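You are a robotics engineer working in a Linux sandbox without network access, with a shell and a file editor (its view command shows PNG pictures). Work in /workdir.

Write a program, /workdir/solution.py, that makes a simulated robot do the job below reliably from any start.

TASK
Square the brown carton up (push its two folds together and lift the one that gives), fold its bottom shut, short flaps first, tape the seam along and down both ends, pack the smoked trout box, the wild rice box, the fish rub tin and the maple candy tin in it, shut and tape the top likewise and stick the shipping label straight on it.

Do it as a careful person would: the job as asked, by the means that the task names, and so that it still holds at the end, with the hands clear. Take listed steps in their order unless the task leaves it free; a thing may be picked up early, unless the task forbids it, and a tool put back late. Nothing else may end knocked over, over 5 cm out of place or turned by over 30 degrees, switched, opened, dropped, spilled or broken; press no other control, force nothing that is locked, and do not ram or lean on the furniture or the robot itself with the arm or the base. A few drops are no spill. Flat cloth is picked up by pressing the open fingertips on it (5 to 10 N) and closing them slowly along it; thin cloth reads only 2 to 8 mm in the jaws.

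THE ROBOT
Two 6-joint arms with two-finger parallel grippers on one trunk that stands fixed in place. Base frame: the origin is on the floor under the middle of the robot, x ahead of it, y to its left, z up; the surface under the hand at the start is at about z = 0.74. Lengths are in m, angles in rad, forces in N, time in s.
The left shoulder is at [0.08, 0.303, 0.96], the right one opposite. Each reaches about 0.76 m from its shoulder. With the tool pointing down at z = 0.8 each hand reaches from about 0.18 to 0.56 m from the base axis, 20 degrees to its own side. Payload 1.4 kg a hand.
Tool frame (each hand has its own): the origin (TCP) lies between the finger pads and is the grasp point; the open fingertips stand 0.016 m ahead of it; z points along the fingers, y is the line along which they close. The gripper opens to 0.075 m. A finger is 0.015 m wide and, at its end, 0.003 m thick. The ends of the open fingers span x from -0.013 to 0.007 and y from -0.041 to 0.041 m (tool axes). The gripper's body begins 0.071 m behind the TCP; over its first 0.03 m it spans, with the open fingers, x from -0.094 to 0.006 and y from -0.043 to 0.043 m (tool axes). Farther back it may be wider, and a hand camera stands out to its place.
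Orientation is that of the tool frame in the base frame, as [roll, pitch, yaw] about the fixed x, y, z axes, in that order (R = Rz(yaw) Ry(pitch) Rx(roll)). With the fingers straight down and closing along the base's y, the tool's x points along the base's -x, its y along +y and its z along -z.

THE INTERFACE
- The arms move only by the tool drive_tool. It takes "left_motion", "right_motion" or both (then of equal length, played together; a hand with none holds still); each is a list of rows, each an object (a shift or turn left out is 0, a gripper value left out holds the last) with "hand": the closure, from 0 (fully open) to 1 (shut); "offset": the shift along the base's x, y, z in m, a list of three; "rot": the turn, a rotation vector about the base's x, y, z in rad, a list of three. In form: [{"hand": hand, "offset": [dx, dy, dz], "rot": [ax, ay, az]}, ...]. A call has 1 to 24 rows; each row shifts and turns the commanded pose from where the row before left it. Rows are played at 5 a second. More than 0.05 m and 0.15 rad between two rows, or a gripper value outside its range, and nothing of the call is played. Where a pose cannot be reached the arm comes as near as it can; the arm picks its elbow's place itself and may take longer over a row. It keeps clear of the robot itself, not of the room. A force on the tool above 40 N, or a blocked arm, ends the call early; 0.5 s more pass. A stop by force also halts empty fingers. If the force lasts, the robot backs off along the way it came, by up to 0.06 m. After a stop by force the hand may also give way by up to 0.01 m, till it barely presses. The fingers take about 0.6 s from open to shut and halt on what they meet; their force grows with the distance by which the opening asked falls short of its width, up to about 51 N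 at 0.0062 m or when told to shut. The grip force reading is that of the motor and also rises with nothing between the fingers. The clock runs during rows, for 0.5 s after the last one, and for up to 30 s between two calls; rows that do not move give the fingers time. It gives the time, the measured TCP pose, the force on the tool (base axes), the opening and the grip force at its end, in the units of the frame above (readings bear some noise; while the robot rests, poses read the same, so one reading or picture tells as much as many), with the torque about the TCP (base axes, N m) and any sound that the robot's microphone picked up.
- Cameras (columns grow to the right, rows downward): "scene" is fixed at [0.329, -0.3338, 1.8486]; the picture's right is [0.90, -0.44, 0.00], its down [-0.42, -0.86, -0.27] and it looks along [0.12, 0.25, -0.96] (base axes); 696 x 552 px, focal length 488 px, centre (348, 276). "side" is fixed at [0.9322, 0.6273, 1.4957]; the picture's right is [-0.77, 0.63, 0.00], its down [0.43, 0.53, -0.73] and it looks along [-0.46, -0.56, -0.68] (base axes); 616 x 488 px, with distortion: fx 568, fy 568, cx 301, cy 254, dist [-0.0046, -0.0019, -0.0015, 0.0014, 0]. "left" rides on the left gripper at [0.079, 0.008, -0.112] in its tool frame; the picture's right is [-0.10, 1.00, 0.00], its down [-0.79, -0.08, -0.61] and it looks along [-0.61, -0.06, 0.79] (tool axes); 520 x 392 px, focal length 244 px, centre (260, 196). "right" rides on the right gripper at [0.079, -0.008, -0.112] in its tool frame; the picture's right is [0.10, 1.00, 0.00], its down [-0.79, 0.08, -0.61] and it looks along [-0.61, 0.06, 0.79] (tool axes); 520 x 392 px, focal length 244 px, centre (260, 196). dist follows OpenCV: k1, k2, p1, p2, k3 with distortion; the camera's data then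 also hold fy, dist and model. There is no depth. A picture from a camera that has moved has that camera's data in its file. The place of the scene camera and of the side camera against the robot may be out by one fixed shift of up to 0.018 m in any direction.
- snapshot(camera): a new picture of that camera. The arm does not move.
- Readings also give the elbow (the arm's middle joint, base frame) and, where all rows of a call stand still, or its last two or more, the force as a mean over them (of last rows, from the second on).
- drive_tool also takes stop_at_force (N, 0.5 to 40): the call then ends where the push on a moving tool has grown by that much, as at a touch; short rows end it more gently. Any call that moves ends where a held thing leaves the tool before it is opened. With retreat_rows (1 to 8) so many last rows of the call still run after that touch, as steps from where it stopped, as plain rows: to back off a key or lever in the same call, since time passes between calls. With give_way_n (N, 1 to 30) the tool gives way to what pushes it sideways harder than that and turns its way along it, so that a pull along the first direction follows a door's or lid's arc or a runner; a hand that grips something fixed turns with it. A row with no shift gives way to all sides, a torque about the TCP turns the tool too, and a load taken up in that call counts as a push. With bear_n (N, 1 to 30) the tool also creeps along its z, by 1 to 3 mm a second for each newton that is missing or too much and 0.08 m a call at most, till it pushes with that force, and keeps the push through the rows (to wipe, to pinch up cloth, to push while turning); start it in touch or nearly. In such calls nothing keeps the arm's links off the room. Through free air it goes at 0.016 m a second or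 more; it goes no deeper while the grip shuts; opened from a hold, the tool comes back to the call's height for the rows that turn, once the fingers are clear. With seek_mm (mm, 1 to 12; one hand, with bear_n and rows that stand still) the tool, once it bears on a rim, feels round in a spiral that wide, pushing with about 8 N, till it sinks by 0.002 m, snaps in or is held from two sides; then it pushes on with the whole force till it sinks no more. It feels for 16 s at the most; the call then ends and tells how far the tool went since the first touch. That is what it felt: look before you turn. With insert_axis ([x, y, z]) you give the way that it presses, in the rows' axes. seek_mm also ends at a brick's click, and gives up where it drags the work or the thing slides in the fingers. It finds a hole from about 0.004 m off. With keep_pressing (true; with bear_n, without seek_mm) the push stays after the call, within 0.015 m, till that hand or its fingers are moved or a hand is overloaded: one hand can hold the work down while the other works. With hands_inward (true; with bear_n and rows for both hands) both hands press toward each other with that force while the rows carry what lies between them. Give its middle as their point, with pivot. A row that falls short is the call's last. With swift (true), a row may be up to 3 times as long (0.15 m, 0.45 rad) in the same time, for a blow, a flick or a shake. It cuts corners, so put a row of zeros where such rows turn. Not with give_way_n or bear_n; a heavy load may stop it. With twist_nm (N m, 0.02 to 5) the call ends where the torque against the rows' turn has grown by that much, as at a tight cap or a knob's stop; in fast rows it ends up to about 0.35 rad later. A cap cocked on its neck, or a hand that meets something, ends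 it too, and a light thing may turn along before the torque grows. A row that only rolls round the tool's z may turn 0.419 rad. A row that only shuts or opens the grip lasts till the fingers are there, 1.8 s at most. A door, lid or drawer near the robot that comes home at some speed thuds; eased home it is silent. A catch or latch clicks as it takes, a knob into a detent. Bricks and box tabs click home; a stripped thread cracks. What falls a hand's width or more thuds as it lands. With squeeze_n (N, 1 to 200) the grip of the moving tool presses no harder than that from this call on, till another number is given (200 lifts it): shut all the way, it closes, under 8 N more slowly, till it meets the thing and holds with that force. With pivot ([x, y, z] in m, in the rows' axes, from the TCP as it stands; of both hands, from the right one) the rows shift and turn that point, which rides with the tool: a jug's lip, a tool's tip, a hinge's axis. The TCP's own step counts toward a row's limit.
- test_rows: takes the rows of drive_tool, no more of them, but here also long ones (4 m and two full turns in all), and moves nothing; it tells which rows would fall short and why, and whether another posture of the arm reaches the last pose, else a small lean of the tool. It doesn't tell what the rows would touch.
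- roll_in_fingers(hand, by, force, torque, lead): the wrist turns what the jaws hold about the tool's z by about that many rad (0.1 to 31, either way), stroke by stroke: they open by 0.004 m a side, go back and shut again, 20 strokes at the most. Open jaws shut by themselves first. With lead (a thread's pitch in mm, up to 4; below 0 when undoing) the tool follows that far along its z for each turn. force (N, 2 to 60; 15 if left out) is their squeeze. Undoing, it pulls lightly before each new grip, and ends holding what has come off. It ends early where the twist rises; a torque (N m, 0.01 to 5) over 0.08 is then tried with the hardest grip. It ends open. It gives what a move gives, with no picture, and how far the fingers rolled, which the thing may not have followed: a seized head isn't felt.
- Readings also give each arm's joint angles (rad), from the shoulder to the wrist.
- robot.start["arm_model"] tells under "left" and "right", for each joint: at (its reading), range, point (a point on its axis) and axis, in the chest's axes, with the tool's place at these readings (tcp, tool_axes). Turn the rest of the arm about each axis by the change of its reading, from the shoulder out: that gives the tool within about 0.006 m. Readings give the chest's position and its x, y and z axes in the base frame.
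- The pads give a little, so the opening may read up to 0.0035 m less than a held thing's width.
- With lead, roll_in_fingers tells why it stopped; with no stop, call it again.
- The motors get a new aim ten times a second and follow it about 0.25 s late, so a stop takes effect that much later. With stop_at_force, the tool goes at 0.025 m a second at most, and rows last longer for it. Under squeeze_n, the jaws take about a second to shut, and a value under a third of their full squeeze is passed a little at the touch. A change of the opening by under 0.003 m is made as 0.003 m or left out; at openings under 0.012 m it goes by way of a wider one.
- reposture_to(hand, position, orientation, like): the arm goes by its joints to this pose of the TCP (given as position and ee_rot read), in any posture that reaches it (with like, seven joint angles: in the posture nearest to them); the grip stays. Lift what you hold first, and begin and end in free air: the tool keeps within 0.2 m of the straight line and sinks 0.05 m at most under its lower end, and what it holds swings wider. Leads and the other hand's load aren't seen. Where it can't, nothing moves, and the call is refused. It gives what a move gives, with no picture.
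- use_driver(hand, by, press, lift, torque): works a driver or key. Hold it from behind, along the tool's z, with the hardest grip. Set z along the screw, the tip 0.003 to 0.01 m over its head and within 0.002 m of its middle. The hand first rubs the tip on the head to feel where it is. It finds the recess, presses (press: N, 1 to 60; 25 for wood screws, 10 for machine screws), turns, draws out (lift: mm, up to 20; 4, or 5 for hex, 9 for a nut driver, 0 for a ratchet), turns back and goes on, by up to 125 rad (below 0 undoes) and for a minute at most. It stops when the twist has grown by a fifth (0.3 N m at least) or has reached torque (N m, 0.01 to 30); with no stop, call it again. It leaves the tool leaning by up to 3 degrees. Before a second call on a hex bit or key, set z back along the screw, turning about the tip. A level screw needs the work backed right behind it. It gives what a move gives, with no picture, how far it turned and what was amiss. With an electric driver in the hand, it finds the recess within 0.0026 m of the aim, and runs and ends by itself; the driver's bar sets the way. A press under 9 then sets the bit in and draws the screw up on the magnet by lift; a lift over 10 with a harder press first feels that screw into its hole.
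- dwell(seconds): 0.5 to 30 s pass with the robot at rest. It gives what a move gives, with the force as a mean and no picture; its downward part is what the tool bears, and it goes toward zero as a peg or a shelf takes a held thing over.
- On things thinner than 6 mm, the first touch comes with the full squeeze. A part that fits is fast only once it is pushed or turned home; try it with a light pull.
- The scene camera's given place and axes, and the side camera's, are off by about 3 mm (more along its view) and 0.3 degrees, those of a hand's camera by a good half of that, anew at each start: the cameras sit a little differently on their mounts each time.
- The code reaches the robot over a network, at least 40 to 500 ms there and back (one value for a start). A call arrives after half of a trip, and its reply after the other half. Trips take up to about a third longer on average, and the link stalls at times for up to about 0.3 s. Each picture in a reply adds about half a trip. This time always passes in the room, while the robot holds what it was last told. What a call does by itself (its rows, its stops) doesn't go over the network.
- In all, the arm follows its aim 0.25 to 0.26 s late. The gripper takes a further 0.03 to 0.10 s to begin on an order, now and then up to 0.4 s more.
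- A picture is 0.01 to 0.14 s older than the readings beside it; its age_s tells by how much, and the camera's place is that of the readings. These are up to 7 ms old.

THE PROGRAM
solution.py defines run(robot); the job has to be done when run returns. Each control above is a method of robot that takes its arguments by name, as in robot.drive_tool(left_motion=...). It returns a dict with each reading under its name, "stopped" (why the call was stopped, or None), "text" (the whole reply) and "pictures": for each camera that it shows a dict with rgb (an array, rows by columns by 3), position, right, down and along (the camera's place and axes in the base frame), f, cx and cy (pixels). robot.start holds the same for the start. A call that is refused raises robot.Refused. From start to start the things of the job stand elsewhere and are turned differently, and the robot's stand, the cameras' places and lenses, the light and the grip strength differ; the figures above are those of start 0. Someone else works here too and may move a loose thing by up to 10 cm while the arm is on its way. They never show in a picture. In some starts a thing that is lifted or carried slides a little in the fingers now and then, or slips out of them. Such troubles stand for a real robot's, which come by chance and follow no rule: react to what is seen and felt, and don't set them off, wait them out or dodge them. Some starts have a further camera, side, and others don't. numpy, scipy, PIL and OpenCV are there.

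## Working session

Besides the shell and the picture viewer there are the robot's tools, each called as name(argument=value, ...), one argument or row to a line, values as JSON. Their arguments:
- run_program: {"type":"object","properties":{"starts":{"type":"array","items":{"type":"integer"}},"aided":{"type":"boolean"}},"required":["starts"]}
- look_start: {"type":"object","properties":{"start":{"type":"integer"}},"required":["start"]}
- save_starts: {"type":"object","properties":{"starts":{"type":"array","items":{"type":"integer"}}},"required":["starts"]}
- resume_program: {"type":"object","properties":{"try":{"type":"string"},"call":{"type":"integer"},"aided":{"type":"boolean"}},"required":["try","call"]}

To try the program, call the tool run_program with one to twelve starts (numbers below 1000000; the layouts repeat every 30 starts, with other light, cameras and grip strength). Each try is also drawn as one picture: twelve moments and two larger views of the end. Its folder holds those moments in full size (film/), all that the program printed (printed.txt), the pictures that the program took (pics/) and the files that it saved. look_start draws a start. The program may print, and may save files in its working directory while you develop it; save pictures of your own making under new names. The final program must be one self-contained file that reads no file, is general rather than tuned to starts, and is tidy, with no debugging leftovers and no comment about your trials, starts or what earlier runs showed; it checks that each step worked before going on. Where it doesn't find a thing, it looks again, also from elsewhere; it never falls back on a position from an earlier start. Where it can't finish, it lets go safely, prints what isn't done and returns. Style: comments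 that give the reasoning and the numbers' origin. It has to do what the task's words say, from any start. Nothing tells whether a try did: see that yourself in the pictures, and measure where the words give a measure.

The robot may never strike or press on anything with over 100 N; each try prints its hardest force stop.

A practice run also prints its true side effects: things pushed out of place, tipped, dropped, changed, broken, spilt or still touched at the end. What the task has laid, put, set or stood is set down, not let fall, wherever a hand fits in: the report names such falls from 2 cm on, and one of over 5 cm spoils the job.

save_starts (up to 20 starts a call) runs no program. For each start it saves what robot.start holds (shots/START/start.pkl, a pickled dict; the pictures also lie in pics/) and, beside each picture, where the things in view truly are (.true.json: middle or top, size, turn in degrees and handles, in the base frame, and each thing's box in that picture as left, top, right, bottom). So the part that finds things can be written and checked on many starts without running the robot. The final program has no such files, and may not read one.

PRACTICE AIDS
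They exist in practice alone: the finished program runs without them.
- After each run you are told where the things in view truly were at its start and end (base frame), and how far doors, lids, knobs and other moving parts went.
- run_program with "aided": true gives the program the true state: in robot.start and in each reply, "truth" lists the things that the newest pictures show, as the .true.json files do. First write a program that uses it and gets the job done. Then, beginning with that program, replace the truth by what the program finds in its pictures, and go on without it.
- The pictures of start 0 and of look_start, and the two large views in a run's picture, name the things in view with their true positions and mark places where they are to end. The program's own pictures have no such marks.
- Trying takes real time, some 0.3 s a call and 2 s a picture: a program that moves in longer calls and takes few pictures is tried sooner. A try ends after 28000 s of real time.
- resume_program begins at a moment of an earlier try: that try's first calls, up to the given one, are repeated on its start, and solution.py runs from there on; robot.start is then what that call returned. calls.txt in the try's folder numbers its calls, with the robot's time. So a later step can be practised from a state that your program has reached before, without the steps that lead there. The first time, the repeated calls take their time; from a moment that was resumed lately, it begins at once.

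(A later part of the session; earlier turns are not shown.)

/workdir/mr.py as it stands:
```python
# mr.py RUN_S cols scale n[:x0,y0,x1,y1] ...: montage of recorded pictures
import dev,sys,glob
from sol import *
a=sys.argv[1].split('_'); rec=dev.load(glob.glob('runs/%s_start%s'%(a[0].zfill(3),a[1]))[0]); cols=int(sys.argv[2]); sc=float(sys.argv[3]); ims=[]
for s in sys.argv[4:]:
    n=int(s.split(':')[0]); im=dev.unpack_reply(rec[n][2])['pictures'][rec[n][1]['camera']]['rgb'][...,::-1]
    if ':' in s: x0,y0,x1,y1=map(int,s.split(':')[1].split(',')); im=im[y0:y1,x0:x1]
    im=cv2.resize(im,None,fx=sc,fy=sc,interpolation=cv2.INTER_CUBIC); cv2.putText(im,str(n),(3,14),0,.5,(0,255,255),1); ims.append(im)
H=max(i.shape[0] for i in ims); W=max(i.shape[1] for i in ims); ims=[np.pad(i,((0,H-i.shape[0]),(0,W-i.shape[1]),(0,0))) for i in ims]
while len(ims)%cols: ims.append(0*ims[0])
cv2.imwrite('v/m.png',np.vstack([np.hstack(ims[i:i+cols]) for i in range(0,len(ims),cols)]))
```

```bash
cd /workdir; cat parts/50* parts/60*
```

```text
# ---------------------------------------------------------------- room on the table

CELL = 0.005
GRID = np.stack(np.meshgrid(np.arange(0.1, 0.9, CELL), np.arange(-0.85, 0.85, CELL), TABLE, indexing="ij"), -1)[:, :, 0]

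# Where the carton is worked on: the places at which both arms reach all that each step needs.
FLAT_AT = Place(vec(0.42, 0.02, TABLE), 0)
STAND_AT = Place(vec(0.43, 0.02, TABLE), 0)
SHUT_AT = Place(vec(0.45, -0.105, TABLE), 5)
FOLDED_AT = Place(vec(0.442, -0.108, TABLE), -4)  # folding the long flaps may push it this far
TURNED_AT = Place(vec(0.41, -0.05, TABLE), 4)
PACK_AT = Place(vec(0.40, 0.02, TABLE), 0)
GOODS_FROM_Y = 0.29  # to the right of this the left hand works low over the table

GUN_MASS, GUN_WEIGHT = vec(0.115, 0.005, 0), 4.2  # from how far the arm sags under it
TAPING_GRIP = 0.055  # from the handle's middle towards the roll
GUN_PLAN = GUN_SHAPE + [np.vstack([drum(0.018, 0, 0) + ROLLER, block(0.03, 0.035, 0, 0) + (0.09, 0.02, 0)])]
# Discs (x, y, radius) that cover the gun and the open fingers at its handle, and the hand above them.
GUN_DISCS = [(-0.05, 0, 0.014), (-0.02, 0, 0.014), (0.035, 0.028, 0.014), (0.035, -0.028, 0.014),
             (0.06, 0.03, 0.02), (*ROLL[:2], 0.056), (0.2, -0.01, 0.028), (*ROLLER[:2], 0.018)]
GUN_HAND_DISCS = [(-0.01, 0, 0.055), (0.05, 0, 0.05), (0.137, 0, 0.02), (-0.06, 0, 0.02)]


def cells(points):
    return np.clip(np.round((points - GRID[0, 0])[..., :2] / CELL).astype(int), 0, np.subtract(GRID.shape[:2], 1))


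def footprint(solids):
    mask = np.zeros(GRID.shape[:2], np.uint8)
    for solid in solids:
        cv2.fillConvexPoly(mask, cv2.convexHull(cells(solid)[:, ::-1].astype(np.int32)), 1)
    return mask > 0


def gaps_to(mask):
    """Each cell's distance from a mask; below zero inside it."""
    return (ndimage.distance_transform_edt(~mask) - ndimage.distance_transform_edt(mask)) * CELL


def room(gaps, p, heading, discs):
    """The least gap that discs leave when placed at p, or at each of many points p."""
    R = turn(Z, heading)
    return np.min([gaps[tuple(np.moveaxis(cells(p + R @ vec(x, y, 0)), -1, 0))] - r for x, y, r in discs], 0)


class Bench:
    """The table's extent, what stands fixed on it, and where the loose things were last seen."""

    def __init__(self, views, flat, gun, label, goods):
        self.flat, self.gun, self.label, self.goods = flat, gun, label, goods
        self.gun_home, self.stand, self.carton = gun, None, None
        votes = 0
        for view in views:
            # From afar a hand camera would take the blue wall behind the table's edge for table.
            near = np.linalg.norm(GRID - view.p, axis=-1) < 0.6
            votes += sample(Colours(view).table, view.project(GRID)) * (near if view.hand else 2)
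        bare = ndimage.binary_opening(votes >= 2, iterations=2)
        loose = gaps_to(footprint(put(FLAT_SHAPE, flat) + put(GUN_PLAN, gun) + self.solids_of_goods())) < 0.025
        patches, _ = ndimage.label(bare | loose)
        top = footprint([GRID[bare & (patches == np.argmax(np.bincount(patches[bare])))]])
        self.fixed = ndimage.binary_opening(top & ~bare & ~loose, iterations=3) | footprint(put(FEEDER_PLAN, label))
        self.inside = gaps_to(~top)

    def solids_of_goods(self, but=None):
        return [put(shape_of(good), place)[0] for good, place in self.goods.items() if good != but]

    def gaps(self, solids):
        return gaps_to(self.fixed | footprint(solids))

    def flat_moves(self):
        """The slides that take the flat carton to its place: (from, to, heading of the two hands).

        The hands stay left and right of it, within 50 degrees, so a large turn goes in parts.
        """
        place, moves = self.flat, []
        while not moves or abs(place.heading) > 1e-6:
            hands = wrap(place.heading, 90)
            heading = wrap(place.heading + np.clip(-place.heading, -50 - hands, 50 - hands))
            p = FLAT_AT.p
            if abs(heading) > 1e-6:  # keep its corners' circle clear, and its middle on the table
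                choices = FLAT_AT.p + np.outer(np.arange(-0.1, 0.06, 0.01), X)
                spare = np.minimum(room(self.gaps([]), choices, 0, [(0, 0, math.hypot(*FLAT_HALF))]),
                                   room(self.inside, choices, 0, [(0, 0, 0.12)]))
                p = choices[np.argmax(spare)]
            moves.append((place, Place(p, heading), hands))
            place = moves[-1][1]
        return moves

    def flat_sweep(self):
        """What the flat carton, and the fingers at its edges, pass over on those slides."""
        solids = []
        for start, end, hands in self.flat_moves():
            half = half_between_hands(start, hands)
            for f in np.linspace(0, 1, 9):
                p, change = start.p + (end.p - start.p) * f, wrap(end.heading - start.heading) * f
                solids += put(FLAT_SHAPE, Place(p, start.heading + change))
                solids += put([block(0.04, half + 0.045, 0, 0)], Place(p, hands + change))
        return solids

    def gun_stand(self, arm):
        """Where to lay the gun so that it is out of the way and can be held from either end.

        Taping needs the hand turned half round from how it first reaches the gun. The wrist has
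        both turns only when the gun lies across the arm.
        """
        at_work = put(shut(TABLE), SHUT_AT) + put(shut(TABLE), FOLDED_AT)
        low, high = self.gaps(self.flat_sweep() + at_work), gaps_to(footprint(at_work))
        high = np.minimum(high, GRID[..., 0] - PLATE_EDGE + 0.015)
        points = GRID[:90:2, 20:160:2].reshape(-1, 3)
        choices = []
        for heading in range(-120, -39, 5):
            # The wrist's motor stands out from the hand, away from the shoulder, at the rim's height.
            wrist = points + ahead(heading) * (TAPING_GRIP + LINKS[5][2])
            out = (wrist - shoulder("right")) * (1, 1, 0)
            motor = wrist + 0.06 * out / np.linalg.norm(out, axis=1, keepdims=True)
            spare = np.min([room(low, points, heading, GUN_DISCS),
                            room(high, points, heading, GUN_HAND_DISCS) - 0.005,
                            room(high, motor, heading, [(0, 0, 0.04)]),
                            room(self.inside, points, heading, [(*GUN_MASS[:2], 0.02), (*ROLLER[:2], -0.01)])], 0)
            # More than 25 mm of room gains nothing; then nearer to the seam's start is better.
            merit = np.minimum(spare, 0.025) - 0.02 * np.linalg.norm(points - (0.27, -0.25, TABLE), axis=1)
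            choices += [(m, Place(p, heading)) for m, p in zip(merit, points) if m > -0.01]
        for _, place in sorted(choices, key=lambda choice: -choice[0]):
            holds = [gun_hold(place, taping) for taping in (False, True)]
            if min(arm.margin(p + Z * lift, R) for p, R in holds for lift in (0, 0.1)) > 0.06:
                return place
        raise Failed("there is no room to lay the gun ready")


def half_between_hands(flat, hands):
    """From the flat carton's middle to the edges that hands of this heading push on."""
    return FLAT_HALF[1] if abs(wrap(flat.heading - hands, 180)) < 45 else FLAT_HALF[0]


def gun_hold(place, taping, pitch=12):
    """The tool on the gun's handle, as near to the heavy roll as the fingers' shape allows."""
    p = at_height(place.p, GUN_AXIS + 0.002)
    if taping:
        return p + ahead(place.heading) * TAPING_GRIP, down(place.heading + 180)
    return p + ahead(place.heading) * 0.03, down(place.heading, pitch)


# How a good is held: the tool's yaw against the good's heading, its pitch, and how far the TCP is
# short of the good's middle and under its top.
Hold = namedtuple("Hold", "yaw pitch short sink")

# In the carton the camera's stalk rests over a flap's edge, so the TCP gets no lower than 0.802.
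# The goods are therefore held by their very top, and the boxes by their near end, far end down.
PACKING_HOLDS = {TROUT: (18, 0.045, -0.005), RICE: (0, 0.035, -0.001), FISH_RUB: (4, 0, -0.005), MAPLE: (4, 0, -0.005)}


def holds_of(good, place, packing):
    """The ways to hold a good, each with a cost for being less sure."""
    if is_tin(good):
        yaws = [(yaw - place.heading, abs(yaw) / 30) for yaw in range(-90, 91, 10)]
    else:  # closing on a box turns it into line
        skews = [0] if packing else (0, -12, 12, -25, 25, -35, 35)
        yaws = [(end + skew, abs(skew)) for end in (0, 180) for skew in skews]
    if packing:
        return [(Hold(yaw, *PACKING_HOLDS[good]), cost) for yaw, cost in yaws]
    return [(Hold(yaw, pitch, short, 0.004), cost + pitch / 4 + short * 200) for yaw, cost in yaws
            for pitch in range(0, 59, 4) for short in ([0] if is_tin(good) else (0, 0.015, 0.03))]


def tool_on(good, place, hold):
    yaw = place.heading + hold.yaw
    return at_height(place.p - ahead(place.heading + round(hold.yaw / 180) * 180) * hold.short,
                     TABLE + good.height - hold.sink), down(yaw, hold.pitch)


def room_for_hold(arm, gaps, good, place, hold):
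    """The least gap around the open fingers and a low camera; -1 if out of the arm's reach."""
    p, R = tool_on(good, place, hold)
    camera = p + R @ CAMERA
    barred = any(norm(p - q) < 0.02 and norm(rotvec(R @ Q.T)) < 0.3 for q, Q in arm.barred)
    if barred or arm.margin(p, R) < 0.04 or camera[2] < TABLE + 0.022:
        return -1
    discs = [(x, y, 0.008) for x in (-0.01, 0.015) for y in (-0.042, 0.042)]
    if camera[2] < TABLE + 0.065:
        discs.append((-norm((camera - p)[:2]), 0, 0.02))
    return room(gaps, p, place.heading + hold.yaw, discs)


def best_hold(arm, bench, good, place, packing):
    gaps = bench.gaps(bench.solids_of_goods(but=good))
    rated = [(min(spare, 0.01) * 1000 - cost, hold) for hold, cost in holds_of(good, place, packing)
             for spare in [room_for_hold(arm, gaps, good, place, hold)] if spare > (0.002 if packing else -0.006)]
    return max(rated, key=lambda pair: pair[0])[1] if rated else None


def discs_of(good):
    reach = (good.length - good.width) / 2
    return [(x, 0, good.width * (0.5 if is_tin(good) else 0.6)) for x in (-reach, 0, reach)]


def spot_for(arm, bench, good, hold, keep_out):
    """A free place, beyond keep_out, that this hold reaches and from which the good can be packed."""
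    others = bench.gaps(bench.solids_of_goods(but=good))
    zone = np.minimum(keep_out, bench.inside)
    points = GRID[::2, ::2].reshape(-1, 3)
    points = points[np.linalg.norm((points - shoulder("left"))[:, :2], axis=1) < 0.5]
    off_best = np.linalg.norm(points - (0.4, 0.36, TABLE), axis=1)  # there the left hand reaches most easily
    choices, discs = [], discs_of(good)
    for heading in (0, 30, -30, 60):
        # 25 mm beside a good leave room for an open finger.
        spare = np.minimum(room(zone, points, heading, discs) + 0.02, room(others, points, heading, discs))
        merit = np.minimum(spare, 0.04) - 0.02 * off_best - abs(heading) * 2e-5
        choices += [(m, Place(p, heading)) for m, s, p in zip(merit, spare, points) if s > 0.025]
    for _, place in sorted(choices, key=lambda choice: -choice[0]):
        holds = (hold._replace(yaw=0), Hold(0, *PACKING_HOLDS[good]))
        # With 15 mm of reach to spare, as it will not come down just there.
        farther = Place(place.p + unit(at_height(place.p - shoulder("left"), 0)) * 0.015, place.heading)
        if min(room_for_hold(arm, others, good, at, h) for h in holds for at in (place, farther)) > 0.003:
            return place
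    raise Failed(f"there is no room to set the {good.name} aside")


# ---------------------------------------------------------------- making room

def survey(rig):
    """Calibrate, and find the things of the job and the free parts of the table."""
    views = calibrate(rig)
    view = rig.look()
    flat = find(rig, "carton", spot_flat, "left", [FLAT_AT.p], view)
    gun = find(rig, "tape gun", spot_gun, "right", view=view)
    label = find(rig, "shipping label", spot_label, "right", view=view)
    goods = {good: find(rig, good.name, lambda v: spot_good(v, good, gun), "left", view=view) for good in GOODS}
    return Bench(views, flat, gun, label, goods)


def taping_hold(arm, gun):
    """None where the wrist has not the turn for it. Fingers that close a little out of line turn the gun."""
    p, R = gun_hold(gun, True)
    holds = [(p, turn(Z, off) @ R) for off in (0, -4, 4, -8, 8, -12, 12)]
    return next((hold for hold in holds if arm.margin(*hold) > 0.02), None)


def carrying_pitch(arm, *places):
    """The hand's pitch that best reaches the gun at all these places, and the margin that it leaves."""
    margins = {pitch: min(0.15, *(arm.margin(*gun_hold(at, False, pitch)) for at in places))
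               for pitch in range(12, 41, 4)}
    return max(margins.items(), key=lambda pair: pair[1])


def drag_gun(rig, bench):
    """Where its handle is out of reach, draw the gun to a better place with the fingertips on its hub."""
    arm, gun = rig.right, bench.gun
    gaps = bench.gaps(put(shut(TABLE), bench.carton) if bench.carton else put(FLAT_SHAPE, bench.flat))

    def merit(shift):
        place = Place(gun.p + shift, gun.heading)
        spare = min(room(gaps, *place, GUN_DISCS), room(bench.inside, *place, [(*GUN_MASS[:2], 0.02)]))
        return carrying_pitch(arm, place)[1] + 20 * min(spare, 0) - 0.3 * norm(shift)

    shift = max((ahead(angle) * far for angle in range(0, 360, 20) for far in (0.03, 0.05, 0.07, 0.09)), key=merit)
    hub = gun.p + turn(Z, gun.heading) @ ROLL + Z * 0.057
    R = max((arm.leaned(hub, down(yaw)) for yaw in (0, -30, -60, -90)),
            key=lambda R: min(0.12, *(arm.margin(tip_at(p, R), R) for p in (hub, hub + shift))))

    def fingertips(p, push=ZERO):
        return Way(tip_at(p, R), R, 1, push)

    rig.travel(right=arm.swing(arm.raised(hub + Z * 0.16, R, 1)) + [fingertips(hub + Z * 0.03)])
    rig.settle("right")
    # The soft arm has to bring up the gun's friction on the table, which is about half the press.
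    press, draw = -10 * Z, 5 * unit(shift)
    rig.move(right=[fingertips(hub), fingertips(hub, press), fingertips(hub, press + draw),
                    fingertips(hub + shift, press + draw), fingertips(hub + shift)], step=0.01)
    rig.move(right=arm.rise(0.95))


def take_gun(rig, bench, goal=None):
    """Grip the gun and lift it: for taping, or in a way that can also lay it at a goal."""
    arm, reached, pitch = rig.right, True, 0
    for _ in range(6):
        rig.park("right")
        bench.gun = find(rig, "tape gun", spot_gun, "right", [bench.gun.p])
        if goal:
            pitch, _ = carrying_pitch(arm, bench.gun, goal)
            hold = gun_hold(bench.gun, False, pitch)
            if arm.margin(*hold) < (-0.05 if reached else 0.04):  # the limits are not known better than that
                drag_gun(rig, bench)
                continue
        else:
            if not taping_hold(arm, bench.gun) or not (reached or lies_at(bench.gun, bench.stand)):
                move_gun(rig, bench, bench.stand)
            hold = taping_hold(arm, bench.gun)
            if not hold:  # it has been moved again
                continue
        p, R = hold
        rig.travel(right=arm.swing(arm.raised(p + Z * 0.17, R, closure(0.055))) + [arm.raised(p + Z * 0.07, R)])
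        rig.settle("right")
        if still_there(rig, GUN_SHAPE, bench.gun, "right") and (reached := rig.reach(right=Way(p, R))):
            rig.move(right=Way(grip=1))
            if has_gun(rig):
                arm.carry(at_height(bench.gun.p, GUN_AXIS) + turn(Z, bench.gun.heading) @ GUN_MASS, GUN_WEIGHT)
                arm.origin = hold
                rig.move(right=[arm.raised(p + Z * 0.04, R), arm.raised(p + Z * 0.14, R)], step=0.02)
                if has_gun(rig):
                    return pitch
            let_go(rig, "right", 0.055)
        rig.move(right=arm.rise(0.95))
    raise Failed("the tape gun could not be taken")


def has_gun(rig):
    return 0.017 < rig.right.opening < 0.028  # its handle is 0.024 wide, and the pads give


def let_go(rig, hand, opening):
    """Take the weight off the arm first, or it would spring up as the fingers open."""
    arm = rig.arms[hand]
    arm.load, arm.contact, arm.origin = (ZERO, 0.0), FINGERTIPS, None
    rig.move(**{hand: Way(push=ZERO)})
    rig.move(**{hand: Way(grip=closure(opening))})


def set_down(rig, hand, p, R, opening, over=0.14):
    """Lower what the hand holds to the pose p, R, let go and withdraw. Say whether it got there."""
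    arm = rig.arms[hand]
    try:
        # A thing that has tilted in the fingers lands early, and rights itself in jolts.
        rig.move(**{hand: [arm.raised(p + Z * over, R), arm.raised(p + Z * 0.03, R)]}, jolts=4)
        rig.settle(hand)
        if arm.opening > 0.01:
            rig.move(**{hand: Way(p - Z * 0.002, R)}, step=0.012, jolts=2)
    except Stopped:
        if norm(arm.p - p) > 0.05:  # any nearer, it has slid out of the fingers a little and is down already
            raise
    held = arm.opening > 0.01
    let_go(rig, hand, opening)
    rig.move(**{hand: [arm.raised(p + Z * 0.05, R), arm.raised(p + Z * 0.17, R)]})
    return held


def lies_at(place, goal):
    return norm(place.p - goal.p) < 0.02 and abs(wrap(place.heading - goal.heading)) < 8


def move_gun(rig, bench, goal):
    for _ in range(3):
        pitch = take_gun(rig, bench, goal)
        set_down(rig, "right", *gun_hold(goal, False, pitch), 0.055)
        rig.park("right")
        bench.gun = find(rig, "tape gun", spot_gun, "right", [goal.p])
        if lies_at(bench.gun, goal):
            return
    raise Failed("the tape gun could not be laid in its place")


def lay_gun_ready(rig, bench):
    bench.stand = bench.gun_stand(rig.right)
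    move_gun(rig, bench, bench.stand)


def look_at_goods(rig, bench):
    rig.park(*SIDE)
    view = rig.look()
    for good, last in bench.goods.items():
        bench.goods[good] = find(rig, good.name, lambda v: spot_good(v, good, bench.gun), "left", [last.p], view)


def take_good(rig, bench, good, hold):
    """Grip the good where it was last seen and lift it; say whether that worked."""
    arm, place = rig.left, bench.goods[good]
    p, R = tool_on(good, place, hold)
    over = p - R[:, 2] * 0.05 + Z * 0.03
    rig.travel(left=arm.swing(arm.raised(at_height(over, 0.95), R, 0)) + [arm.raised(over, R)])
    rig.settle("left")
    if not still_there(rig, shape_of(good), place, "left"):
        pass
    elif not rig.reach(left=[arm.raised(p - R[:, 2] * 0.02 + Z * 0.015, R), Way(p, R)]):
        arm.barred.append((p, R))
    else:
        rig.move(left=Way(grip=1))
        if has_good(rig, good):
            arm.carry(place.p, 1.0)  # each weighs about 4 oz
            arm.origin = (p, R)
            rig.move(left=[arm.raised(over, R), arm.raised(at_height(over, 0.88), R)], step=0.02)
            if has_good(rig, good):
                return True
        let_go(rig, "left", 0.075)
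    rig.move(left=arm.rise(0.95))
    return False


def has_good(rig, good):
    return -0.006 < rig.left.opening - good.width < 0.003


def lay_flat(rig, bench, good):
    """A good that slips from the fingers may land on its side or end. A push at its top tips it back."""
    arm = rig.left
    for _ in range(3):
        rig.park(*SIDE)
        above = rig.look()
        seen = find(rig, good.name, lambda v: spot_good(v, good, bench.gun, postures(good)), "left",
                    [bench.goods[good].p], above)
        rig.travel(left=arm.swing(lookout_over("left", seen.p)) + [Way(), Way()])
        tall, place = posture_of([above, rig.look("left")], good, seen.p)
        bench.goods[good] = place
        if tall < good.height + 0.005:
            return
        gaps = np.minimum(bench.gaps(bench.solids_of_goods(but=good)), bench.inside)
        lands_on = [(x, 0, good.width / 2) for x in (0.04, tall - 0.01)]
        heading = max(place.heading + 90, place.heading - 90, key=lambda h: room(gaps, place.p, h, lands_on))

        def fingertips(along, over_top):
            p = place.p + ahead(heading) * along + Z * (tall + over_top)
            R = arm.leaned(p + Z * 0.016, down(heading_of(p - shoulder("left"))))
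            return Way(tip_at(p, R), R, 1)

        # It is past its balance once the fingertips are over its far lower edge.
        behind, beyond = -good.height / 2 - 0.025, good.height / 2 + 0.02
        rig.move(left=[fingertips(behind, 0.1), fingertips(behind, 0.02)])
        rig.settle("left")
        rig.move(left=[fingertips(behind, -0.012), fingertips(0, -0.012), fingertips(beyond, -0.007)], step=0.01)
        rig.move(left=arm.rise(0.95))


def set_goods_aside(rig, bench, keep_out):
    """Move each good that is in the way, or that cannot be packed from where it lies."""
    for _ in range(14):
        look_at_goods(rig, bench)
        awkward = [good for good, place in bench.goods.items()
                   if room(keep_out, place.p, place.heading, discs_of(good)) < -0.005
                   or not best_hold(rig.left, bench, good, place, True)]
        if not awkward:
            return
        # The nearest first: a steep hand reaching past them would touch them with its camera.
        awkward.sort(key=lambda good: norm(bench.goods[good].p - shoulder("left")))
        holds = [(good, best_hold(rig.left, bench, good, bench.goods[good], False)) for good in awkward]
        good, hold = next((pair for pair in holds if pair[1]), holds[0])
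        if not hold:
            raise Failed(f"the {good.name} is out of reach")
        goal = spot_for(rig.left, bench, good, hold, keep_out)
        if (take_good(rig, bench, good, hold)
                and set_down(rig, "left", *tool_on(good, goal, hold._replace(yaw=0)), 0.075, over=0.1)):
            bench.goods[good] = goal
        else:
            lay_flat(rig, bench, good)
    raise Failed("the goods could not be set aside")


def clear_table(rig, bench):
    set_goods_aside(rig, bench, np.minimum(gaps_to(footprint(bench.flat_sweep())) - 0.01, GRID[..., 1] - GOODS_FROM_Y))


def at_edges(rig, middle, heading, half, forward_by, up=0.0, push=0.0):
    """Both hands' shut fingers upright at opposite edges. The card is so low that they must brush the table."""
    ways = {}
    for hand, side in SIDE.items():
        out = ahead(heading + 90) * side
        p = middle + ahead(heading) * forward_by + out * half + Z * up
        R = down(heading, 0, -8 * side)
        R = rig.arms[hand].leaned(tip_at(p, R), R)
        ways[hand] = Way(tip_at(p, R, 0.002), R, 1, -out * push - Z * (0 if up else 1.2))
    return ways


def together(*steps):
    return {hand: [ways[hand] for ways in steps] for hand in SIDE}


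def slide_flat(rig, start, end, hands):
    """Clamp the flat carton between the fingertips, too lightly to open it, and slide it."""
    half, change = half_between_hands(start, hands) + 0.003, wrap(end.heading - start.heading)
    # The hands' cameras point at the robot, so the fingers keep 0.3 m from it as far as they can.
    nearest = min(start.p[0] - half * abs(ahead(hands)[1]), end.p[0] - half * abs(ahead(hands + change)[1]))
    forward_by = np.clip(0.3 - nearest, 0, 0.08)

    def fingers(f, gap=0.0, up=0.0, push=0.0):
        return at_edges(rig, start.p + (end.p - start.p) * f, hands + change * f, half + gap, forward_by, up, push)

    above = fingers(0, 0.015, 0.15)
    rig.travel(**{hand: rig.arms[hand].swing(above[hand]) for hand in SIDE})
    rig.move(**fingers(0, 0.015, 0.018))
    rig.settle(*SIDE)
    if still_there(rig, FLAT_SHAPE, start):
        rig.move(**together(fingers(0, 0.012, 0.003), fingers(0, 0.008), fingers(0),
                            fingers(0, push=2), fingers(0, push=4)), step=0.005)
        rig.move(**together(*(fingers(f, push=4) for f in np.linspace(0, 1, 7)[1:])), step=0.012, swivel=0.06)
        rig.move(**together(fingers(1), fingers(1, 0.012, 0.012)), step=0.01)
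    rig.travel(**{hand: arm.rise(0.92) for hand, arm in rig.arms.items()})


def place_flat(rig, bench):
    for _ in range(7):
        rig.park(*SIDE)
        bench.flat = find(rig, "carton", spot_flat, "left", [bench.flat.p])
        if norm(bench.flat.p - FLAT_AT.p) < 0.02 and abs(bench.flat.heading) < 5:
            return
        slide_flat(rig, *bench.flat_moves()[0])
    raise Failed("the flat carton could not be slid into place")
```

```bash
cd /workdir; cat parts/45* parts/40*; ./st 117_108 1 | tail -n +81 | cut -c1-100 | grep -v spot_good | head -70; ./lg 117_108 60 82 | cut -c1-110
```

```text
def lying_tube(slant):
    """Squared up and still lying; slant is the short walls' angle from the table."""
    foot = block(FLAT_HALF[0], HALF_L + 0.002, 0, 0)
    return [np.vstack([foot, foot + turn(X, -slant) @ Y * -2 * HALF_W + Z * 0.004])]


def standing(rim, angles, skew=0.0):
    """The walls up to the rim, and the near, far, right and left flaps, folded in by angles."""
    sides = ((-X, HALF_W, HALF_L), (X, HALF_W, HALF_L), (-Y, HALF_L, HALF_W), (Y, HALF_L, HALF_W))
    solids = []
    for (out, distance, half), angle in zip(sides, angles):
        hinge = out * (distance + 0.001) + np.outer((-half, half), np.cross(Z, out)) + Z * (rim - TABLE)
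        a = math.radians(angle)
        solids.append(np.vstack([hinge, hinge * (1, 1, 0)]))
        solids.append(np.vstack([hinge, hinge + FLAP * (Z * math.cos(a) - out * math.sin(a))]))
    if rim < TABLE + WALL + FLAP / 2:  # upright, it has its bottom
        solids.append(block(HALF_W, HALF_L, 0, 0.008))
    return [solid + np.outer(solid[:, 0], Y) * math.radians(skew) for solid in solids]


def shut(top):
    return [block(HALF_W + 0.002, HALF_L + 0.002, 0, top - TABLE)]


def fit_carton(view, shape, guess, extras=(), spreads=(), reach=0.12):
    """Fit shape(*extras) near the guess. Each extra may stray by about its spread.

    Card in any light counts for the carton and bare table against it; the rest may hide either.
    Returns the place, the extras, and the mean count over the part that is seen against the table.
    """
    colours = Colours(view)
    on_table = table_in_view(colours)
    evidence = cv2.GaussianBlur(np.where(colours.table, -1, colours.tan & on_table).astype(np.float32), (0, 0), 1.0)
    pixel = norm(view.p - guess.p) / view.f

    def score(x):
        strain = (((x[3:] - np.array(extras)) / spreads) ** 2).sum() if extras else 0
        return covered(view, evidence, placed(shape(*x[3:]), *x[:3])) * pixel ** 2 - 2e-5 * strain

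    shifts = np.arange(-reach, reach + 0.001, 0.03)
    starts = [vec(guess.p[0] + dx, guess.p[1] + dy, guess.heading, *extras) for dx in shifts for dy in shifts]
    x, _ = climb(score, max(starts, key=score), (0.012, 0.012, 6, *spreads), halvings=6)
    solids = placed(shape(*x[3:]), *x[:3])
    match = share(view, evidence, solids) / max(share(view, on_table, solids), 0.5)
    return Place(vec(*x[:2], TABLE), x[2]), x[3:], match


def lookout_over(hand, p):
    """A pose, above all that stands on the table, from which the hand's camera sees p."""
    out = at_height(p - shoulder(hand), 0)
    reach = np.clip(norm(out) - 0.08, 0.2, 0.36)
    pitch = math.degrees(math.atan2(norm(out) - reach, 1.0 - TABLE))
    return Way(at_height(shoulder(hand) + unit(out) * reach, 1.0), down(heading_of(out), pitch), 0)


def find(rig, what, spot, hand, near=(), view=None):
    """Look from above; failing that, with the hand's camera, where it was and over its side."""
    found = spot(view or rig.look())
    others = [vec(x, y * SIDE[hand], TABLE) for x, y in ((0.45, 0.45), (0.3, 0.35), (0.6, 0.3), (0.35, 0.6))]
    for p in [*near, *others]:
        if not found:
            rig.travel(**{hand: rig.arms[hand].swing(lookout_over(hand, p)) + [Way(), Way()]})
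            found = spot(rig.look(hand))
    rig.park(hand)
    if not found:
        raise Failed(f"the {what} is nowhere to be seen")
    return found


def still_there(rig, shape, place, camera="scene"):
    """Whatever hides part of a thing, bare table shows in its outline only if it was moved.

    Glare can look like table, so a place at which the thing was then found again is trusted.
    """
    if any(norm(place.p - p) < 0.006 for p in rig.doubted):
        return True
    view = rig.look(camera)
    if share(view, Colours(view).table, put(shape, place)) < 0.12:
        return True
    rig.doubted.append(place.p)
    return False


# ---------------------------------------------------------------- finding things

# Where a thing is: its reference point on the table and its heading.
Place = namedtuple("Place", "p heading")
Good = namedtuple("Good", "name colour length width height")
TROUT = Good("smoked trout box", "red", 0.12, 0.052, 0.028)
RICE = Good("wild rice box", "green", 0.10, 0.05, 0.036)
FISH_RUB = Good("fish rub tin", "yellow", 0.053, 0.053, 0.039)
MAPLE = Good("maple candy tin", "blue", 0.053, 0.053, 0.039)
GOODS = (TROUT, RICE, FISH_RUB, MAPLE)

# The carton: half its length and width, the height of its walls, the depth of its flaps.
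HALF_L, HALF_W, WALL, FLAP = 0.11, 0.08, 0.101, 0.08
FLAT_HALF = (WALL / 2 + FLAP, HALF_L + HALF_W)

# The gun lying on its side, from its handle's middle, with x towards the roller.
GUN_AXIS = TABLE + 0.029
ROLL, ROLLER = vec(0.131, 0.027, 0), vec(0.238, -0.033, 0)
LABEL_HEIGHT = TABLE + 0.075


def log_colours(view, blur=1.0):
    """Logarithms turn a change of light into a mere offset. The 8 calms the grain in the dark."""
    return np.log(cv2.GaussianBlur(view.rgb.astype(np.float32), (0, 0), blur) + 8)


class Colours:
    """A view's colours against the blue table's, which takes out the cast and the exposure."""

    def __init__(self, view):
        logs = log_colours(view, 0.7)
        x, y = np.meshgrid(np.linspace(0.33, 0.75, 40), np.linspace(-0.62, 0.62, 100))
        table = sample(logs, view.project(np.stack([x, y, 0 * x + TABLE], -1))).reshape(-1, 3)
        table = table[(table[:, 2] - table[:, 0] > 0.1) & (table[:, 0] > math.log(50))]
        logs -= np.median(table, 0) if len(table) else np.median(logs, (0, 1))
        warm, light = logs[..., 0] - logs[..., 2], logs.mean(-1)
        green = logs[..., 1] - (logs[..., 0] + logs[..., 2]) / 2
        self.light = light
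        # Each bound lies between the two colours that it parts. Grey is at a warmth of 0.25.
        table = (np.abs(warm) < 0.13) & (np.abs(green) < 0.06) & (np.abs(light + 0.15) < 0.45)
        # White print on blue blends to the table's colour, but only in thin lines.
        self.table = cv2.morphologyEx(table.astype(np.uint8), cv2.MORPH_OPEN, np.ones((5, 5), np.uint8)) > 0
        # Glare pales a colour but leaves its hue: red is at 5 degrees, the tape roll 30, the
        # carton 33, yellow 45, green 123 and blue -142. The table has a fullness of 0.22.
        r, g, b = np.moveaxis(np.exp(logs + vec(-0.125, 0, 0.125)), -1, 0)
        hue = np.degrees(np.arctan2(math.sqrt(3) * (g - b), 2 * r - g - b))
        full = 1 - np.minimum(np.minimum(r, g), b) / np.maximum(np.maximum(r, g), b)
        self.blue = (np.abs(hue + 142) < 20) & (full > 0.33)
        self.red = (np.abs(hue) < 17) & (full > 0.35)
        self.green = (np.abs(hue - 120) < 45) & (full > 0.12) & (light > -1.1)
        self.yellow = (np.abs(hue - 50) < 10) & (full > 0.5)
        self.tan = (np.abs(hue - 30) < 10) & (full > 0.28)
        self.orange = self.tan & (full > 0.56)
        self.brown = self.tan & ~self.orange
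        self.white = (light > 0.33) & (warm < 0.48)
        self.dark = (light < -0.1) & (warm > 0.1) & (warm < 0.5) & (np.abs(green) < 0.08)


def sample(image, pixels):
    pixels = pixels.astype(np.float32)
    return cv2.remap(image.astype(np.float32), pixels[..., 0], pixels[..., 1], cv2.INTER_LINEAR)


def block(half_x, half_y, bottom, top):
    return np.array(list(itertools.product((-half_x, half_x), (-half_y, half_y), (bottom, top))))


def drum(radius, bottom, top):
    return np.array([at_height(ahead(a) * radius, z) for a in range(0, 360, 24) for z in (bottom, top)])


def is_tin(good):
    return good.length == good.width


def shape_of(good):
    """A shape is a list of convex solids, each given by its corners."""
    if is_tin(good):
        return [drum(good.width / 2, 0, good.height)]
    return [block(good.length / 2, good.width / 2, 0, good.height)]


GUN_SHAPE = [block(0.066, 0.012, 0.016, 0.042) + X * 0.005, drum(0.055, 0.005, 0.053) + ROLL]
LABEL_SHAPE = [block(0.057, 0.038, LABEL_HEIGHT - TABLE, LABEL_HEIGHT - TABLE)]
FEEDER_PLAN = LABEL_SHAPE + [block(0.06, 0.062, 0, 0) + X * 0.026]
FLAT_SHAPE = [block(*FLAT_HALF, 0.001, 0.01)]


def placed(shape, x, y, heading):
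    R = turn(Z, heading)
    return [solid @ R.T + (x, y, TABLE) for solid in shape]


def put(shape, place):
    return placed(shape, *place.p[:2], place.heading)


def outline(view, solids):
    """The solids' picture: a window of the view, and how much of each pixel in it they cover."""
    pixels = [np.clip(view.project(solid), -2000, 2000) for solid in solids]
    size = view.rgb.shape[1::-1]
    low = np.clip(np.vstack(pixels).min(0) - 1, 0, np.subtract(size, 1)).astype(int)
    high = np.clip(np.vstack(pixels).max(0) + 3, low + 1, size).astype(int)
    mask = np.zeros((high - low)[::-1], np.uint8)
    for corners in pixels:
        cv2.fillConvexPoly(mask, cv2.convexHull(((corners - low) * 16).astype(np.int32)), 255, cv2.LINE_AA, 4)
    return np.s_[low[1]:high[1], low[0]:high[0]], mask * np.float32(1 / 255)


def covered(view, image, solids):
    window, mask = outline(view, solids)
    return float((image[window] * mask).sum())


def share(view, image, solids):
    """The mean of an image over the solids, counting what is outside the view as nothing."""
    whole = max(cv2.contourArea(cv2.convexHull(view.project(solid).astype(np.float32))) for solid in solids)
    return covered(view, image, solids) / max(outline(view, solids)[1].sum(), whole, 1)


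def climb(score, start, steps, halvings=5):
    """Pattern search for a maximum, in ever smaller steps."""
    best, value = np.array(start, float), score(start)
    for size in 0.5 ** np.arange(halvings):
        for _ in range(30):
            before = value
            for step in np.vstack([np.diag(steps), -np.diag(steps)]) * size:
                trial = score(best + step)
                if trial > value:
                    best, value = best + step, trial
            if value == before:
                break
    return best, value


def fit_shape(view, evidence, shape, seed, headings):
    """The place near seed where the shape covers most evidence, tried from several headings."""
    evidence = cv2.GaussianBlur(evidence.astype(np.float32), (0, 0), 1.0)

    def score(pose):
        return covered(view, evidence, placed(shape, *pose))

    starts = sorted(((*seed(heading)[:2], heading) for heading in headings), key=score)[-2:]
    (x, y, heading), _ = max((climb(score, start, (0.008, 0.008, 6)) for start in starts), key=lambda r: r[1])
    return Place(vec(x, y, TABLE), heading)


def blobs(view, mask, z, least, gap=0.012):
    """The middles at height z of a mask's patches on the table, largest first. least is in m2."""
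    pixel = norm(view.p - view.on_plane(view.centre, z)) / view.f
    near = cv2.dilate(mask.astype(np.uint8), np.ones((int(gap / pixel) + 1,) * 2, np.uint8))
    count, labels = cv2.connectedComponents(near)
    points = view.on_plane(np.c_[columns, rows], z)
    inside = (np.abs(points[:, 0] - 0.5) < 0.33) & (np.abs(points[:, 1]) < 0.8)
    points, labels = points[inside], labels[rows, columns][inside]
    areas = np.bincount(labels, (np.linalg.norm(points - view.p, axis=1) / view.f) ** 2, count)
    return [points[labels == k].mean(0) for k in np.argsort(-areas) if areas[k] > least]


def evidence_of(colours, good):
    """The print and the lid's rim count a little; what belongs to other things counts against."""
    return np.where(getattr(colours, good.colour), 1,
                    np.where(colours.table | colours.brown, -1, np.where(colours.dark, 0, 0.6)))


def spot_good(view, good, gun, shapes=None):
    colours = Colours(view)
    own, evidence = getattr(colours, good.colour), evidence_of(colours, good)
    for shape in shapes or [shape_of(good)]:
        headings = [0] if is_tin(good) and not shapes else range(0, 180, 15)
        for middle in blobs(view, own, TABLE + shape[0][:, 2].max() * 0.8, 0.0003)[:5]:
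            place = fit_shape(view, evidence, shape, lambda _: middle, headings)
            solids = put(shape, place)
            if (share(view, own, solids) > 0.15 and share(view, evidence, solids) > 0.5
                    and not (good == MAPLE and belongs_to_gun(view, colours, place, gun))):
                return place
    return None


def postures(good):
    """The good's shape lying flat, on its side and on its end. In the last two its thickness is along y."""
    centred = shape_of(good)[0] - Z * good.height / 2
    return [[centred[:, axes] + Z * tall / 2]
            for axes, tall in (((0, 1, 2), good.height), ((0, 2, 1), good.width), ((1, 2, 0), good.length))]


def posture_of(views, good, near):
    """How tall a good stands, and where. One view alone would not tell."""
    areas = []
    for view in views:
        colours = Colours(view)
        others = np.any([getattr(colours, other.colour) for other in GOODS if other != good], 0)
        areas.append(np.where(others, -1, evidence_of(colours, good)) * (norm(view.p - near) / view.f) ** 2)
    starts = list(itertools.product(*(at + vec(-0.03, 0, 0.03) for at in near[:2]), range(0, 180, 30)))
    fits = []
    for shape in postures(good):
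        def score(pose):
            return sum(covered(view, area, placed(shape, *pose)) for view, area in zip(views, areas))

        fits += [(*climb(score, start, (0.008, 0.008, 6)), shape) for start in sorted(starts, key=score)[-2:]]
    (x, y, heading), _, (solid,) = max(fits, key=lambda fit: fit[1])
    return solid[:, 2].max(), Place(vec(x, y, TABLE), heading)


def belongs_to_gun(view, colours, place, gun):
    """The gun is as blue as the maple tin. But its hub lies in the roll, and its handle is longer."""
    tin, = shape_of(MAPLE)
    inner, outer = put([tin], place), put([tin * (1.7, 1.7, 1)], place)
    local = turn(Z, -gun.heading) @ (place.p - gun.p)
    return (norm(local - ROLL) < 0.06 or abs(local[0]) < 0.08 and abs(local[1]) < 0.025
            or share(view, colours.orange, outer) > 0.12
            or covered(view, colours.blue, outer) > 1.3 * covered(view, colours.blue, inner))


def spot_gun(view):
    """By the blue hub in its roll of tape, and the blue handle beside that."""
    colours = Colours(view)
    evidence = np.where(colours.orange | colours.blue, 1, np.where(colours.table, -1, np.where(colours.brown, 0, 0.3)))
    fits = []
    for middle in blobs(view, colours.blue, TABLE + 0.055, 0.0008, gap=0.002)[:5]:
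        if share(view, colours.tan, placed([drum(0.052, 0.053, 0.053)], *middle[:2], 0)) > 0.2:
            place = fit_shape(view, evidence, GUN_SHAPE, lambda h: middle - turn(Z, h) @ ROLL, range(-180, 180, 6))
            handle, roll, hub = put(GUN_SHAPE + [drum(0.028, 0.055, 0.055) + ROLL], place)
            if (share(view, colours.blue, [handle]) > 0.15 and share(view, colours.table, [handle]) < 0.25
                    and share(view, colours.tan | colours.blue, [roll]) > 0.6
                    and share(view, colours.blue, [hub]) > 0.3):
                fits.append((share(view, evidence, [roll]), place))
    return max(fits, key=lambda fit: fit[0])[1] if fits else None


def spot_label(view):
    """Its heading points along it away from the robot: the end that stands out is the near one."""
    colours = Colours(view)
    for middle in blobs(view, colours.white, LABEL_HEIGHT, 0.003, gap=0.004)[:6]:
        # Close the print, which is thinner than 12 mm.
        size = int(0.012 * view.f / norm(middle - view.p)) // 2 * 2 + 1
        paper = cv2.morphologyEx(colours.white.astype(np.uint8), cv2.MORPH_CLOSE, np.ones((size, size), np.uint8))
        place = fit_shape(view, paper * 2.0 - 1, LABEL_SHAPE, lambda _: middle, range(-90, 90, 15))
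        inner, outer = (put([LABEL_SHAPE[0] * (k, k, 1)], place) for k in (1, 1.4))
        # It is the one white patch of just its size that has the black feeder around it.
        if (share(view, paper, inner) > 0.85 and covered(view, paper, outer) < 1.12 * covered(view, paper, inner)
                and share(view, colours.dark, outer) > 0.12):
            return Place(place.p, wrap(place.heading, 180))
    return None


def table_in_view(colours):
    """The pixels that have the table behind them. The floor around it is as brown as the carton."""
    mask = np.zeros(colours.table.shape, np.uint8)
    patches, count = ndimage.label(colours.table)
    if count:
        sizes = np.bincount(patches[colours.table])
        rows, columns = np.nonzero(sizes[patches] > 0.05 * sizes.max())
        cv2.fillConvexPoly(mask, cv2.convexHull(np.c_[columns, rows].astype(np.int32)), 1)
    return mask > 0


def spot_flat(view):
    """The flat carton's middle, headed so that its short upper panel is on the left."""
    colours = Colours(view)
    card = colours.brown & table_in_view(colours)
    evidence = np.where(colours.table, -1, card)
    solid = cv2.erode(card.astype(np.uint8), np.ones((7, 7), np.uint8)) > 0
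    for middle in blobs(view, solid, TABLE + 0.01, 0.02)[:2]:
        place = fit_shape(view, evidence, FLAT_SHAPE, lambda _: middle, range(-90, 90, 10))
        if share(view, evidence, put(FLAT_SHAPE, place)) > 0.5:
            # The slots between the upper flaps are dark lines 0.03 m to the left of the middle.
            def slots(heading):
                grid = np.array([[(x, y, 0.01) for x in (-0.115, -0.1, -0.085, -0.07, 0.07, 0.085, 0.1, 0.115)]
                                 for y in np.arange(0.02, 0.041, 0.001)])
                lines = sample(colours.light, view.project(placed([grid], *place.p[:2], heading)[0]))
                return (lines - np.median(lines, 0)).mean(1).min()

            return Place(place.p, wrap(min((place.heading, place.heading + 180), key=slots)))
    return None


148 good:1397 L[0,0,-5 r1 w75.1] | 297,139,754 y-22 t0 | 430,147,758 y-95 t0 | 504,274,759 y-51 t0 |
149 flat:1409 L[0,-2,-5 r1 w75.1] 
151 flat:1413 L[2,-2,-3 r1 w75.1] 
152 = posture_of (0.028 293,138 h-21.4) T 297,139,754 y-22 t0
153 goods:1371 L[-1,-3,-5 r2 w75.1] | 297,139,754 y-22 t0 | 430,147,758 y-95 t0 | 504,274,759 y-51 t
155 find:993 L[0,-3,-4 r2 w75.1] 
157 find:995 L[0,-3,-5 r2 w75.1] 
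158 good:1382 L[1,-2,-4 r1 w75.1] | 297,139,754 y-22 t0 | 430,147,758 y-95 t0 | 504,274,759 y-51 t0 
160 = still_there True 
161 reach:435 L[-2,-3,17 r1 w74.8] 
162 good:1397 L[-1,0,-6 r1 w75.1] | 297,139,754 y-22 t0 | 430,147,758 y-95 t0 | 504,274,759 y-51 t0 
163 flat:1409 L[1,-3,-5 r2 w75.1] 
165 flat:1413 L[2,0,-3 r1 w75.1] 
166 = posture_of (0.028 292,138 h-21.4) T 297,139,754 y-22 t0
167 goods:1371 L[0,-3,-3 r2 w75.1] | 297,139,754 y-22 t0 | 430,147,758 y-95 t0 | 504,274,759 y-51 t0
169 find:993 L[1,-1,-6 r2 w75.1] 
171 find:995 L[0,-3,-4 r2 w75.1] 
172 good:1382 L[-1,-4,-4 r2 w75.1] | 297,139,754 y-22 t0 | 430,147,758 y-95 t0 | 504,274,759 y-51 t0
174 = still_there True 
175 reach:435 L[2,-1,16 r1 w74.8] 
176 good:1397 L[0,2,-4 r2 w75.1] | 297,139,754 y-22 t0 | 430,147,758 y-95 t0 | 504,274,759 y-51 t0 |
177 flat:1409 L[2,2,-1 r1 w75.1] 
179 flat:1413 L[1,-1,-4 r2 w75.1] 
180 = posture_of (0.028 293,139 h159.0) T 297,139,754 y-22 t0
181 goods:1371 L[0,-3,-3 r2 w75.1] | 297,139,754 y-22 t0 | 430,147,758 y-95 t0 | 504,274,759 y-51 t0
183 find:993 L[0,-1,-5 r2 w75.1] 
185 find:995 L[0,-1,-4 r2 w75.1] 
186 good:1382 L[1,-4,-3 r2 w75.1] | 297,139,754 y-22 t0 | 430,147,758 y-95 t0 | 504,274,759 y-51 t0 
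188 = still_there True 
189 reach:435 L[3,-1,17 r1 w75.1] 
190 good:1397 L[0,2,-6 r1 w75.1] | 297,139,754 y-22 t0 | 430,147,758 y-95 t0 | 504,274,759 y-51 t0 |
191 flat:1409 L[0,1,-10 r3 w75.1] 
193 flat:1413 L[3,-1,-2 r1 w75.1] 
194 = posture_of (0.028 292,138 h-21.4) T 297,139,754 y-22 t0
195 goods:1371 L[1,-2,-4 r2 w75.1] | 297,139,754 y-22 t0 | 430,147,758 y-95 t0 | 504,274,759 y-51 t0
197 find:993 L[-1,-1,-4 r2 w75.1] 
199 find:995 L[0,-2,-4 r2 w75.1] 
201 good:1382 L[0,-4,-3 r1 w75.1] | 297,139,754 y-22 t0 | 430,147,758 y-95 t0 | 504,274,759 y-51 t0 
203 = still_there True 
204 reach:435 L[2,-2,17 r1 w75.1] 
205 good:1397 L[2,1,-4 r1 w75.1] | 297,139,754 y-22 t0 | 430,147,758 y-95 t0 | 504,274,759 y-51 t0 |
207 flat:1409 L[2,-2,-5 r2 w75.1] 
209 flat:1413 L[3,-1,-2 r2 w75.1] 
210 = posture_of (0.028 293,139 h-21.4) T 297,139,754 y-22 t0
211 goods:1371 L[0,-2,-2 r2 w75.1] | 297,139,754 y-22 t0 | 430,147,758 y-95 t0 | 504,274,759 y-51 t0
213 find:993 L[1,-1,-4 r2 w75.1] 
215 find:995 L[0,-2,-3 r2 w75.1] 
216 good:1382 L[0,-3,-1 r2 w75.1] | 297,139,754 y-22 t0 | 430,147,758 y-95 t0 | 504,274,759 y-51 t0 
218 = still_there True 
219 reach:435 L[2,-1,17 r1 w75.1] 
220 good:1397 L[1,1,-5 r1 w75.1] | 297,139,754 y-22 t0 | 430,147,758 y-95 t0 | 504,274,759 y-51 t0 |
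221 flat:1409 L[-1,-1,-7 r2 w75.1] 
223 flat:1413 L[2,-1,-3 r1 w75.1] 
224 = posture_of (0.028 293,139 h-21.0) T 297,139,754 y-22 t0
225 goods:1371 L[0,-2,-3 r2 w75.1] | 297,139,754 y-22 t0 | 430,147,758 y-95 t0 | 504,274,759 y-51 t0
227 find:993 L[0,-1,-3 r2 w75.1] 
229 find:995 L[1,-1,-3 r2 w75.1] 
230 good:1382 L[0,-4,-3 r2 w75.1] | 297,139,754 y-22 t0 | 430,147,758 y-95 t0 | 504,274,759 y-51 t0 
232 = still_there True 
233 reach:435 L[3,-1,16 r0 w74.8] 
234 good:1397 L[1,2,-4 r1 w75.1] | 297,139,754 y-22 t0 | 430,147,758 y-95 t0 | 504,274,759 y-51 t0 |
235 flat:1409 L[-1,0,-7 r2 w75.1] 
237 flat:1413 L[1,-2,-3 r2 w75.1] 
238 = posture_of (0.028 292,139 h-21.0) T 297,139,754 y-22 t0
239 goods:1371 L[0,-3,-4 r2 w75.1] | 297,139,754 y-22 t0 | 430,147,758 y-95 t0 | 504,274,759 y-51 t0
241 find:993 L[2,-3,-4 r2 w75.1] 
243 find:995 L[1,1,-3 r2 w75.1] 
244 find:993 L[1,1,-5 r2 w75.1] 
246 find:995 L[-1,-2,-4 r2 w75.1] 
248 good:1382 L[0,-4,-4 r1 w75.1] | 297,139,754 y-22 t0 | 430,147,758 y-95 t0 | 504,274,759 y-51 t0 
60 = share still_there 0.022
60 = still_there True 
61 reach:435 R[4,-1,1 r1 w55.1] c 494,-112,746 h-1.3 t-1 w2 
64 take_gun:1308 R[0,-1,-2 r0 w21.7] c 494,-112,746 h-1.3 t-1 w2 G 363,-431,769 y9 t0 
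65 take_gun:1312 R[1,-2,-6 r1 w21.7] G 360,-430,907 y10 t0 
66 set_down:1337 R[-2,-4,-5 r1 w21.7] c 494,-112,746 h-1.3 t-1 w2 G 260,-273,794 y-84 t3 
69 set_down:1340 R[3,-4,3 r1 w21.7] c 494,-112,746 h-1.3 t-1 w2 G 266,-273,769 y-84 t3 
70 set_down:1345 R[5,-4,4 r1 w21.7] c 494,-112,746 h-1.3 t-1 w2 G 266,-273,769 y-84 t2 
71 set_down:1345 R[6,-3,-2 r1 w54.8] c 494,-112,746 h-1.3 t-1 w2 G 265,-273,769 y-84 t0 
72 set_down:1346 R[2,-4,-5 r1 w54.8] 
73 move_gun:1358 R[3,-2,-5 r1 w54.8] G 265,-273,769 y-84 t0 
74 = spot_gun None T 265,-273,769 y-84 t0
75 find:993 R[5,-1,-6 r2 w74.8] c 494,-112,746 h-1.3 t-1 w2 
76 = spot_gun 263,-279 h-84.8 right T 265,-273,769 y-84 t0
77 find:995 R[3,-2,-6 r2 w74.8] 
== 1 make room (call 77, 197 s)
78 = spot_good 311,112 h6.0 smoke T 296,139,754 y-22 t0
78 = spot_good 416,144 h74.2 wild T 430,147,758 y-95 t0
78 = spot_good 499,282 h0.4 fish T 504,274,759 y-51 t0
78 = spot_good None maple T 534,186,759 y-112 t0
79 find:993 L[2,-3,-6 r2 w75.1] 
80 = spot_good 524,184 h-2.2 left maple T 534,186,759 y-112 t0
81 find:995 L[1,-3,-4 r2 w75.1] 
82 take_good:1382 L[0,-5,-4 r2 w75.1] | 296,139,754 y-22 t0 | 430,147,758 y-95 t0 | 504,274,759 y-51 t0 | 534,
```

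```bash
cd /workdir; ./py mr.py 117_108 3 1 78:200,50,560,350 85 88:200,50,560,350 101 ; ls runs | tail -3; ls runs/117_start108 2>/dev/null | head
```

```text
117_start141
117_start142
117_start149
calls.txt
film
film.png
log.txt
pics
printed.txt
rec.pkl
solution.pyTraceback (most recent call last):
  File "/workdir/mr.py", line 6, in <module>
    n=int(s.split(':')[0]); im=dev.unpack_reply(rec[n][2])['pictures'][rec[n][1]['camera']]['rgb'][...,::-1]
                                                                       ~~~~~~~~~^^^^^^^^^^
KeyError: 'camera'
```

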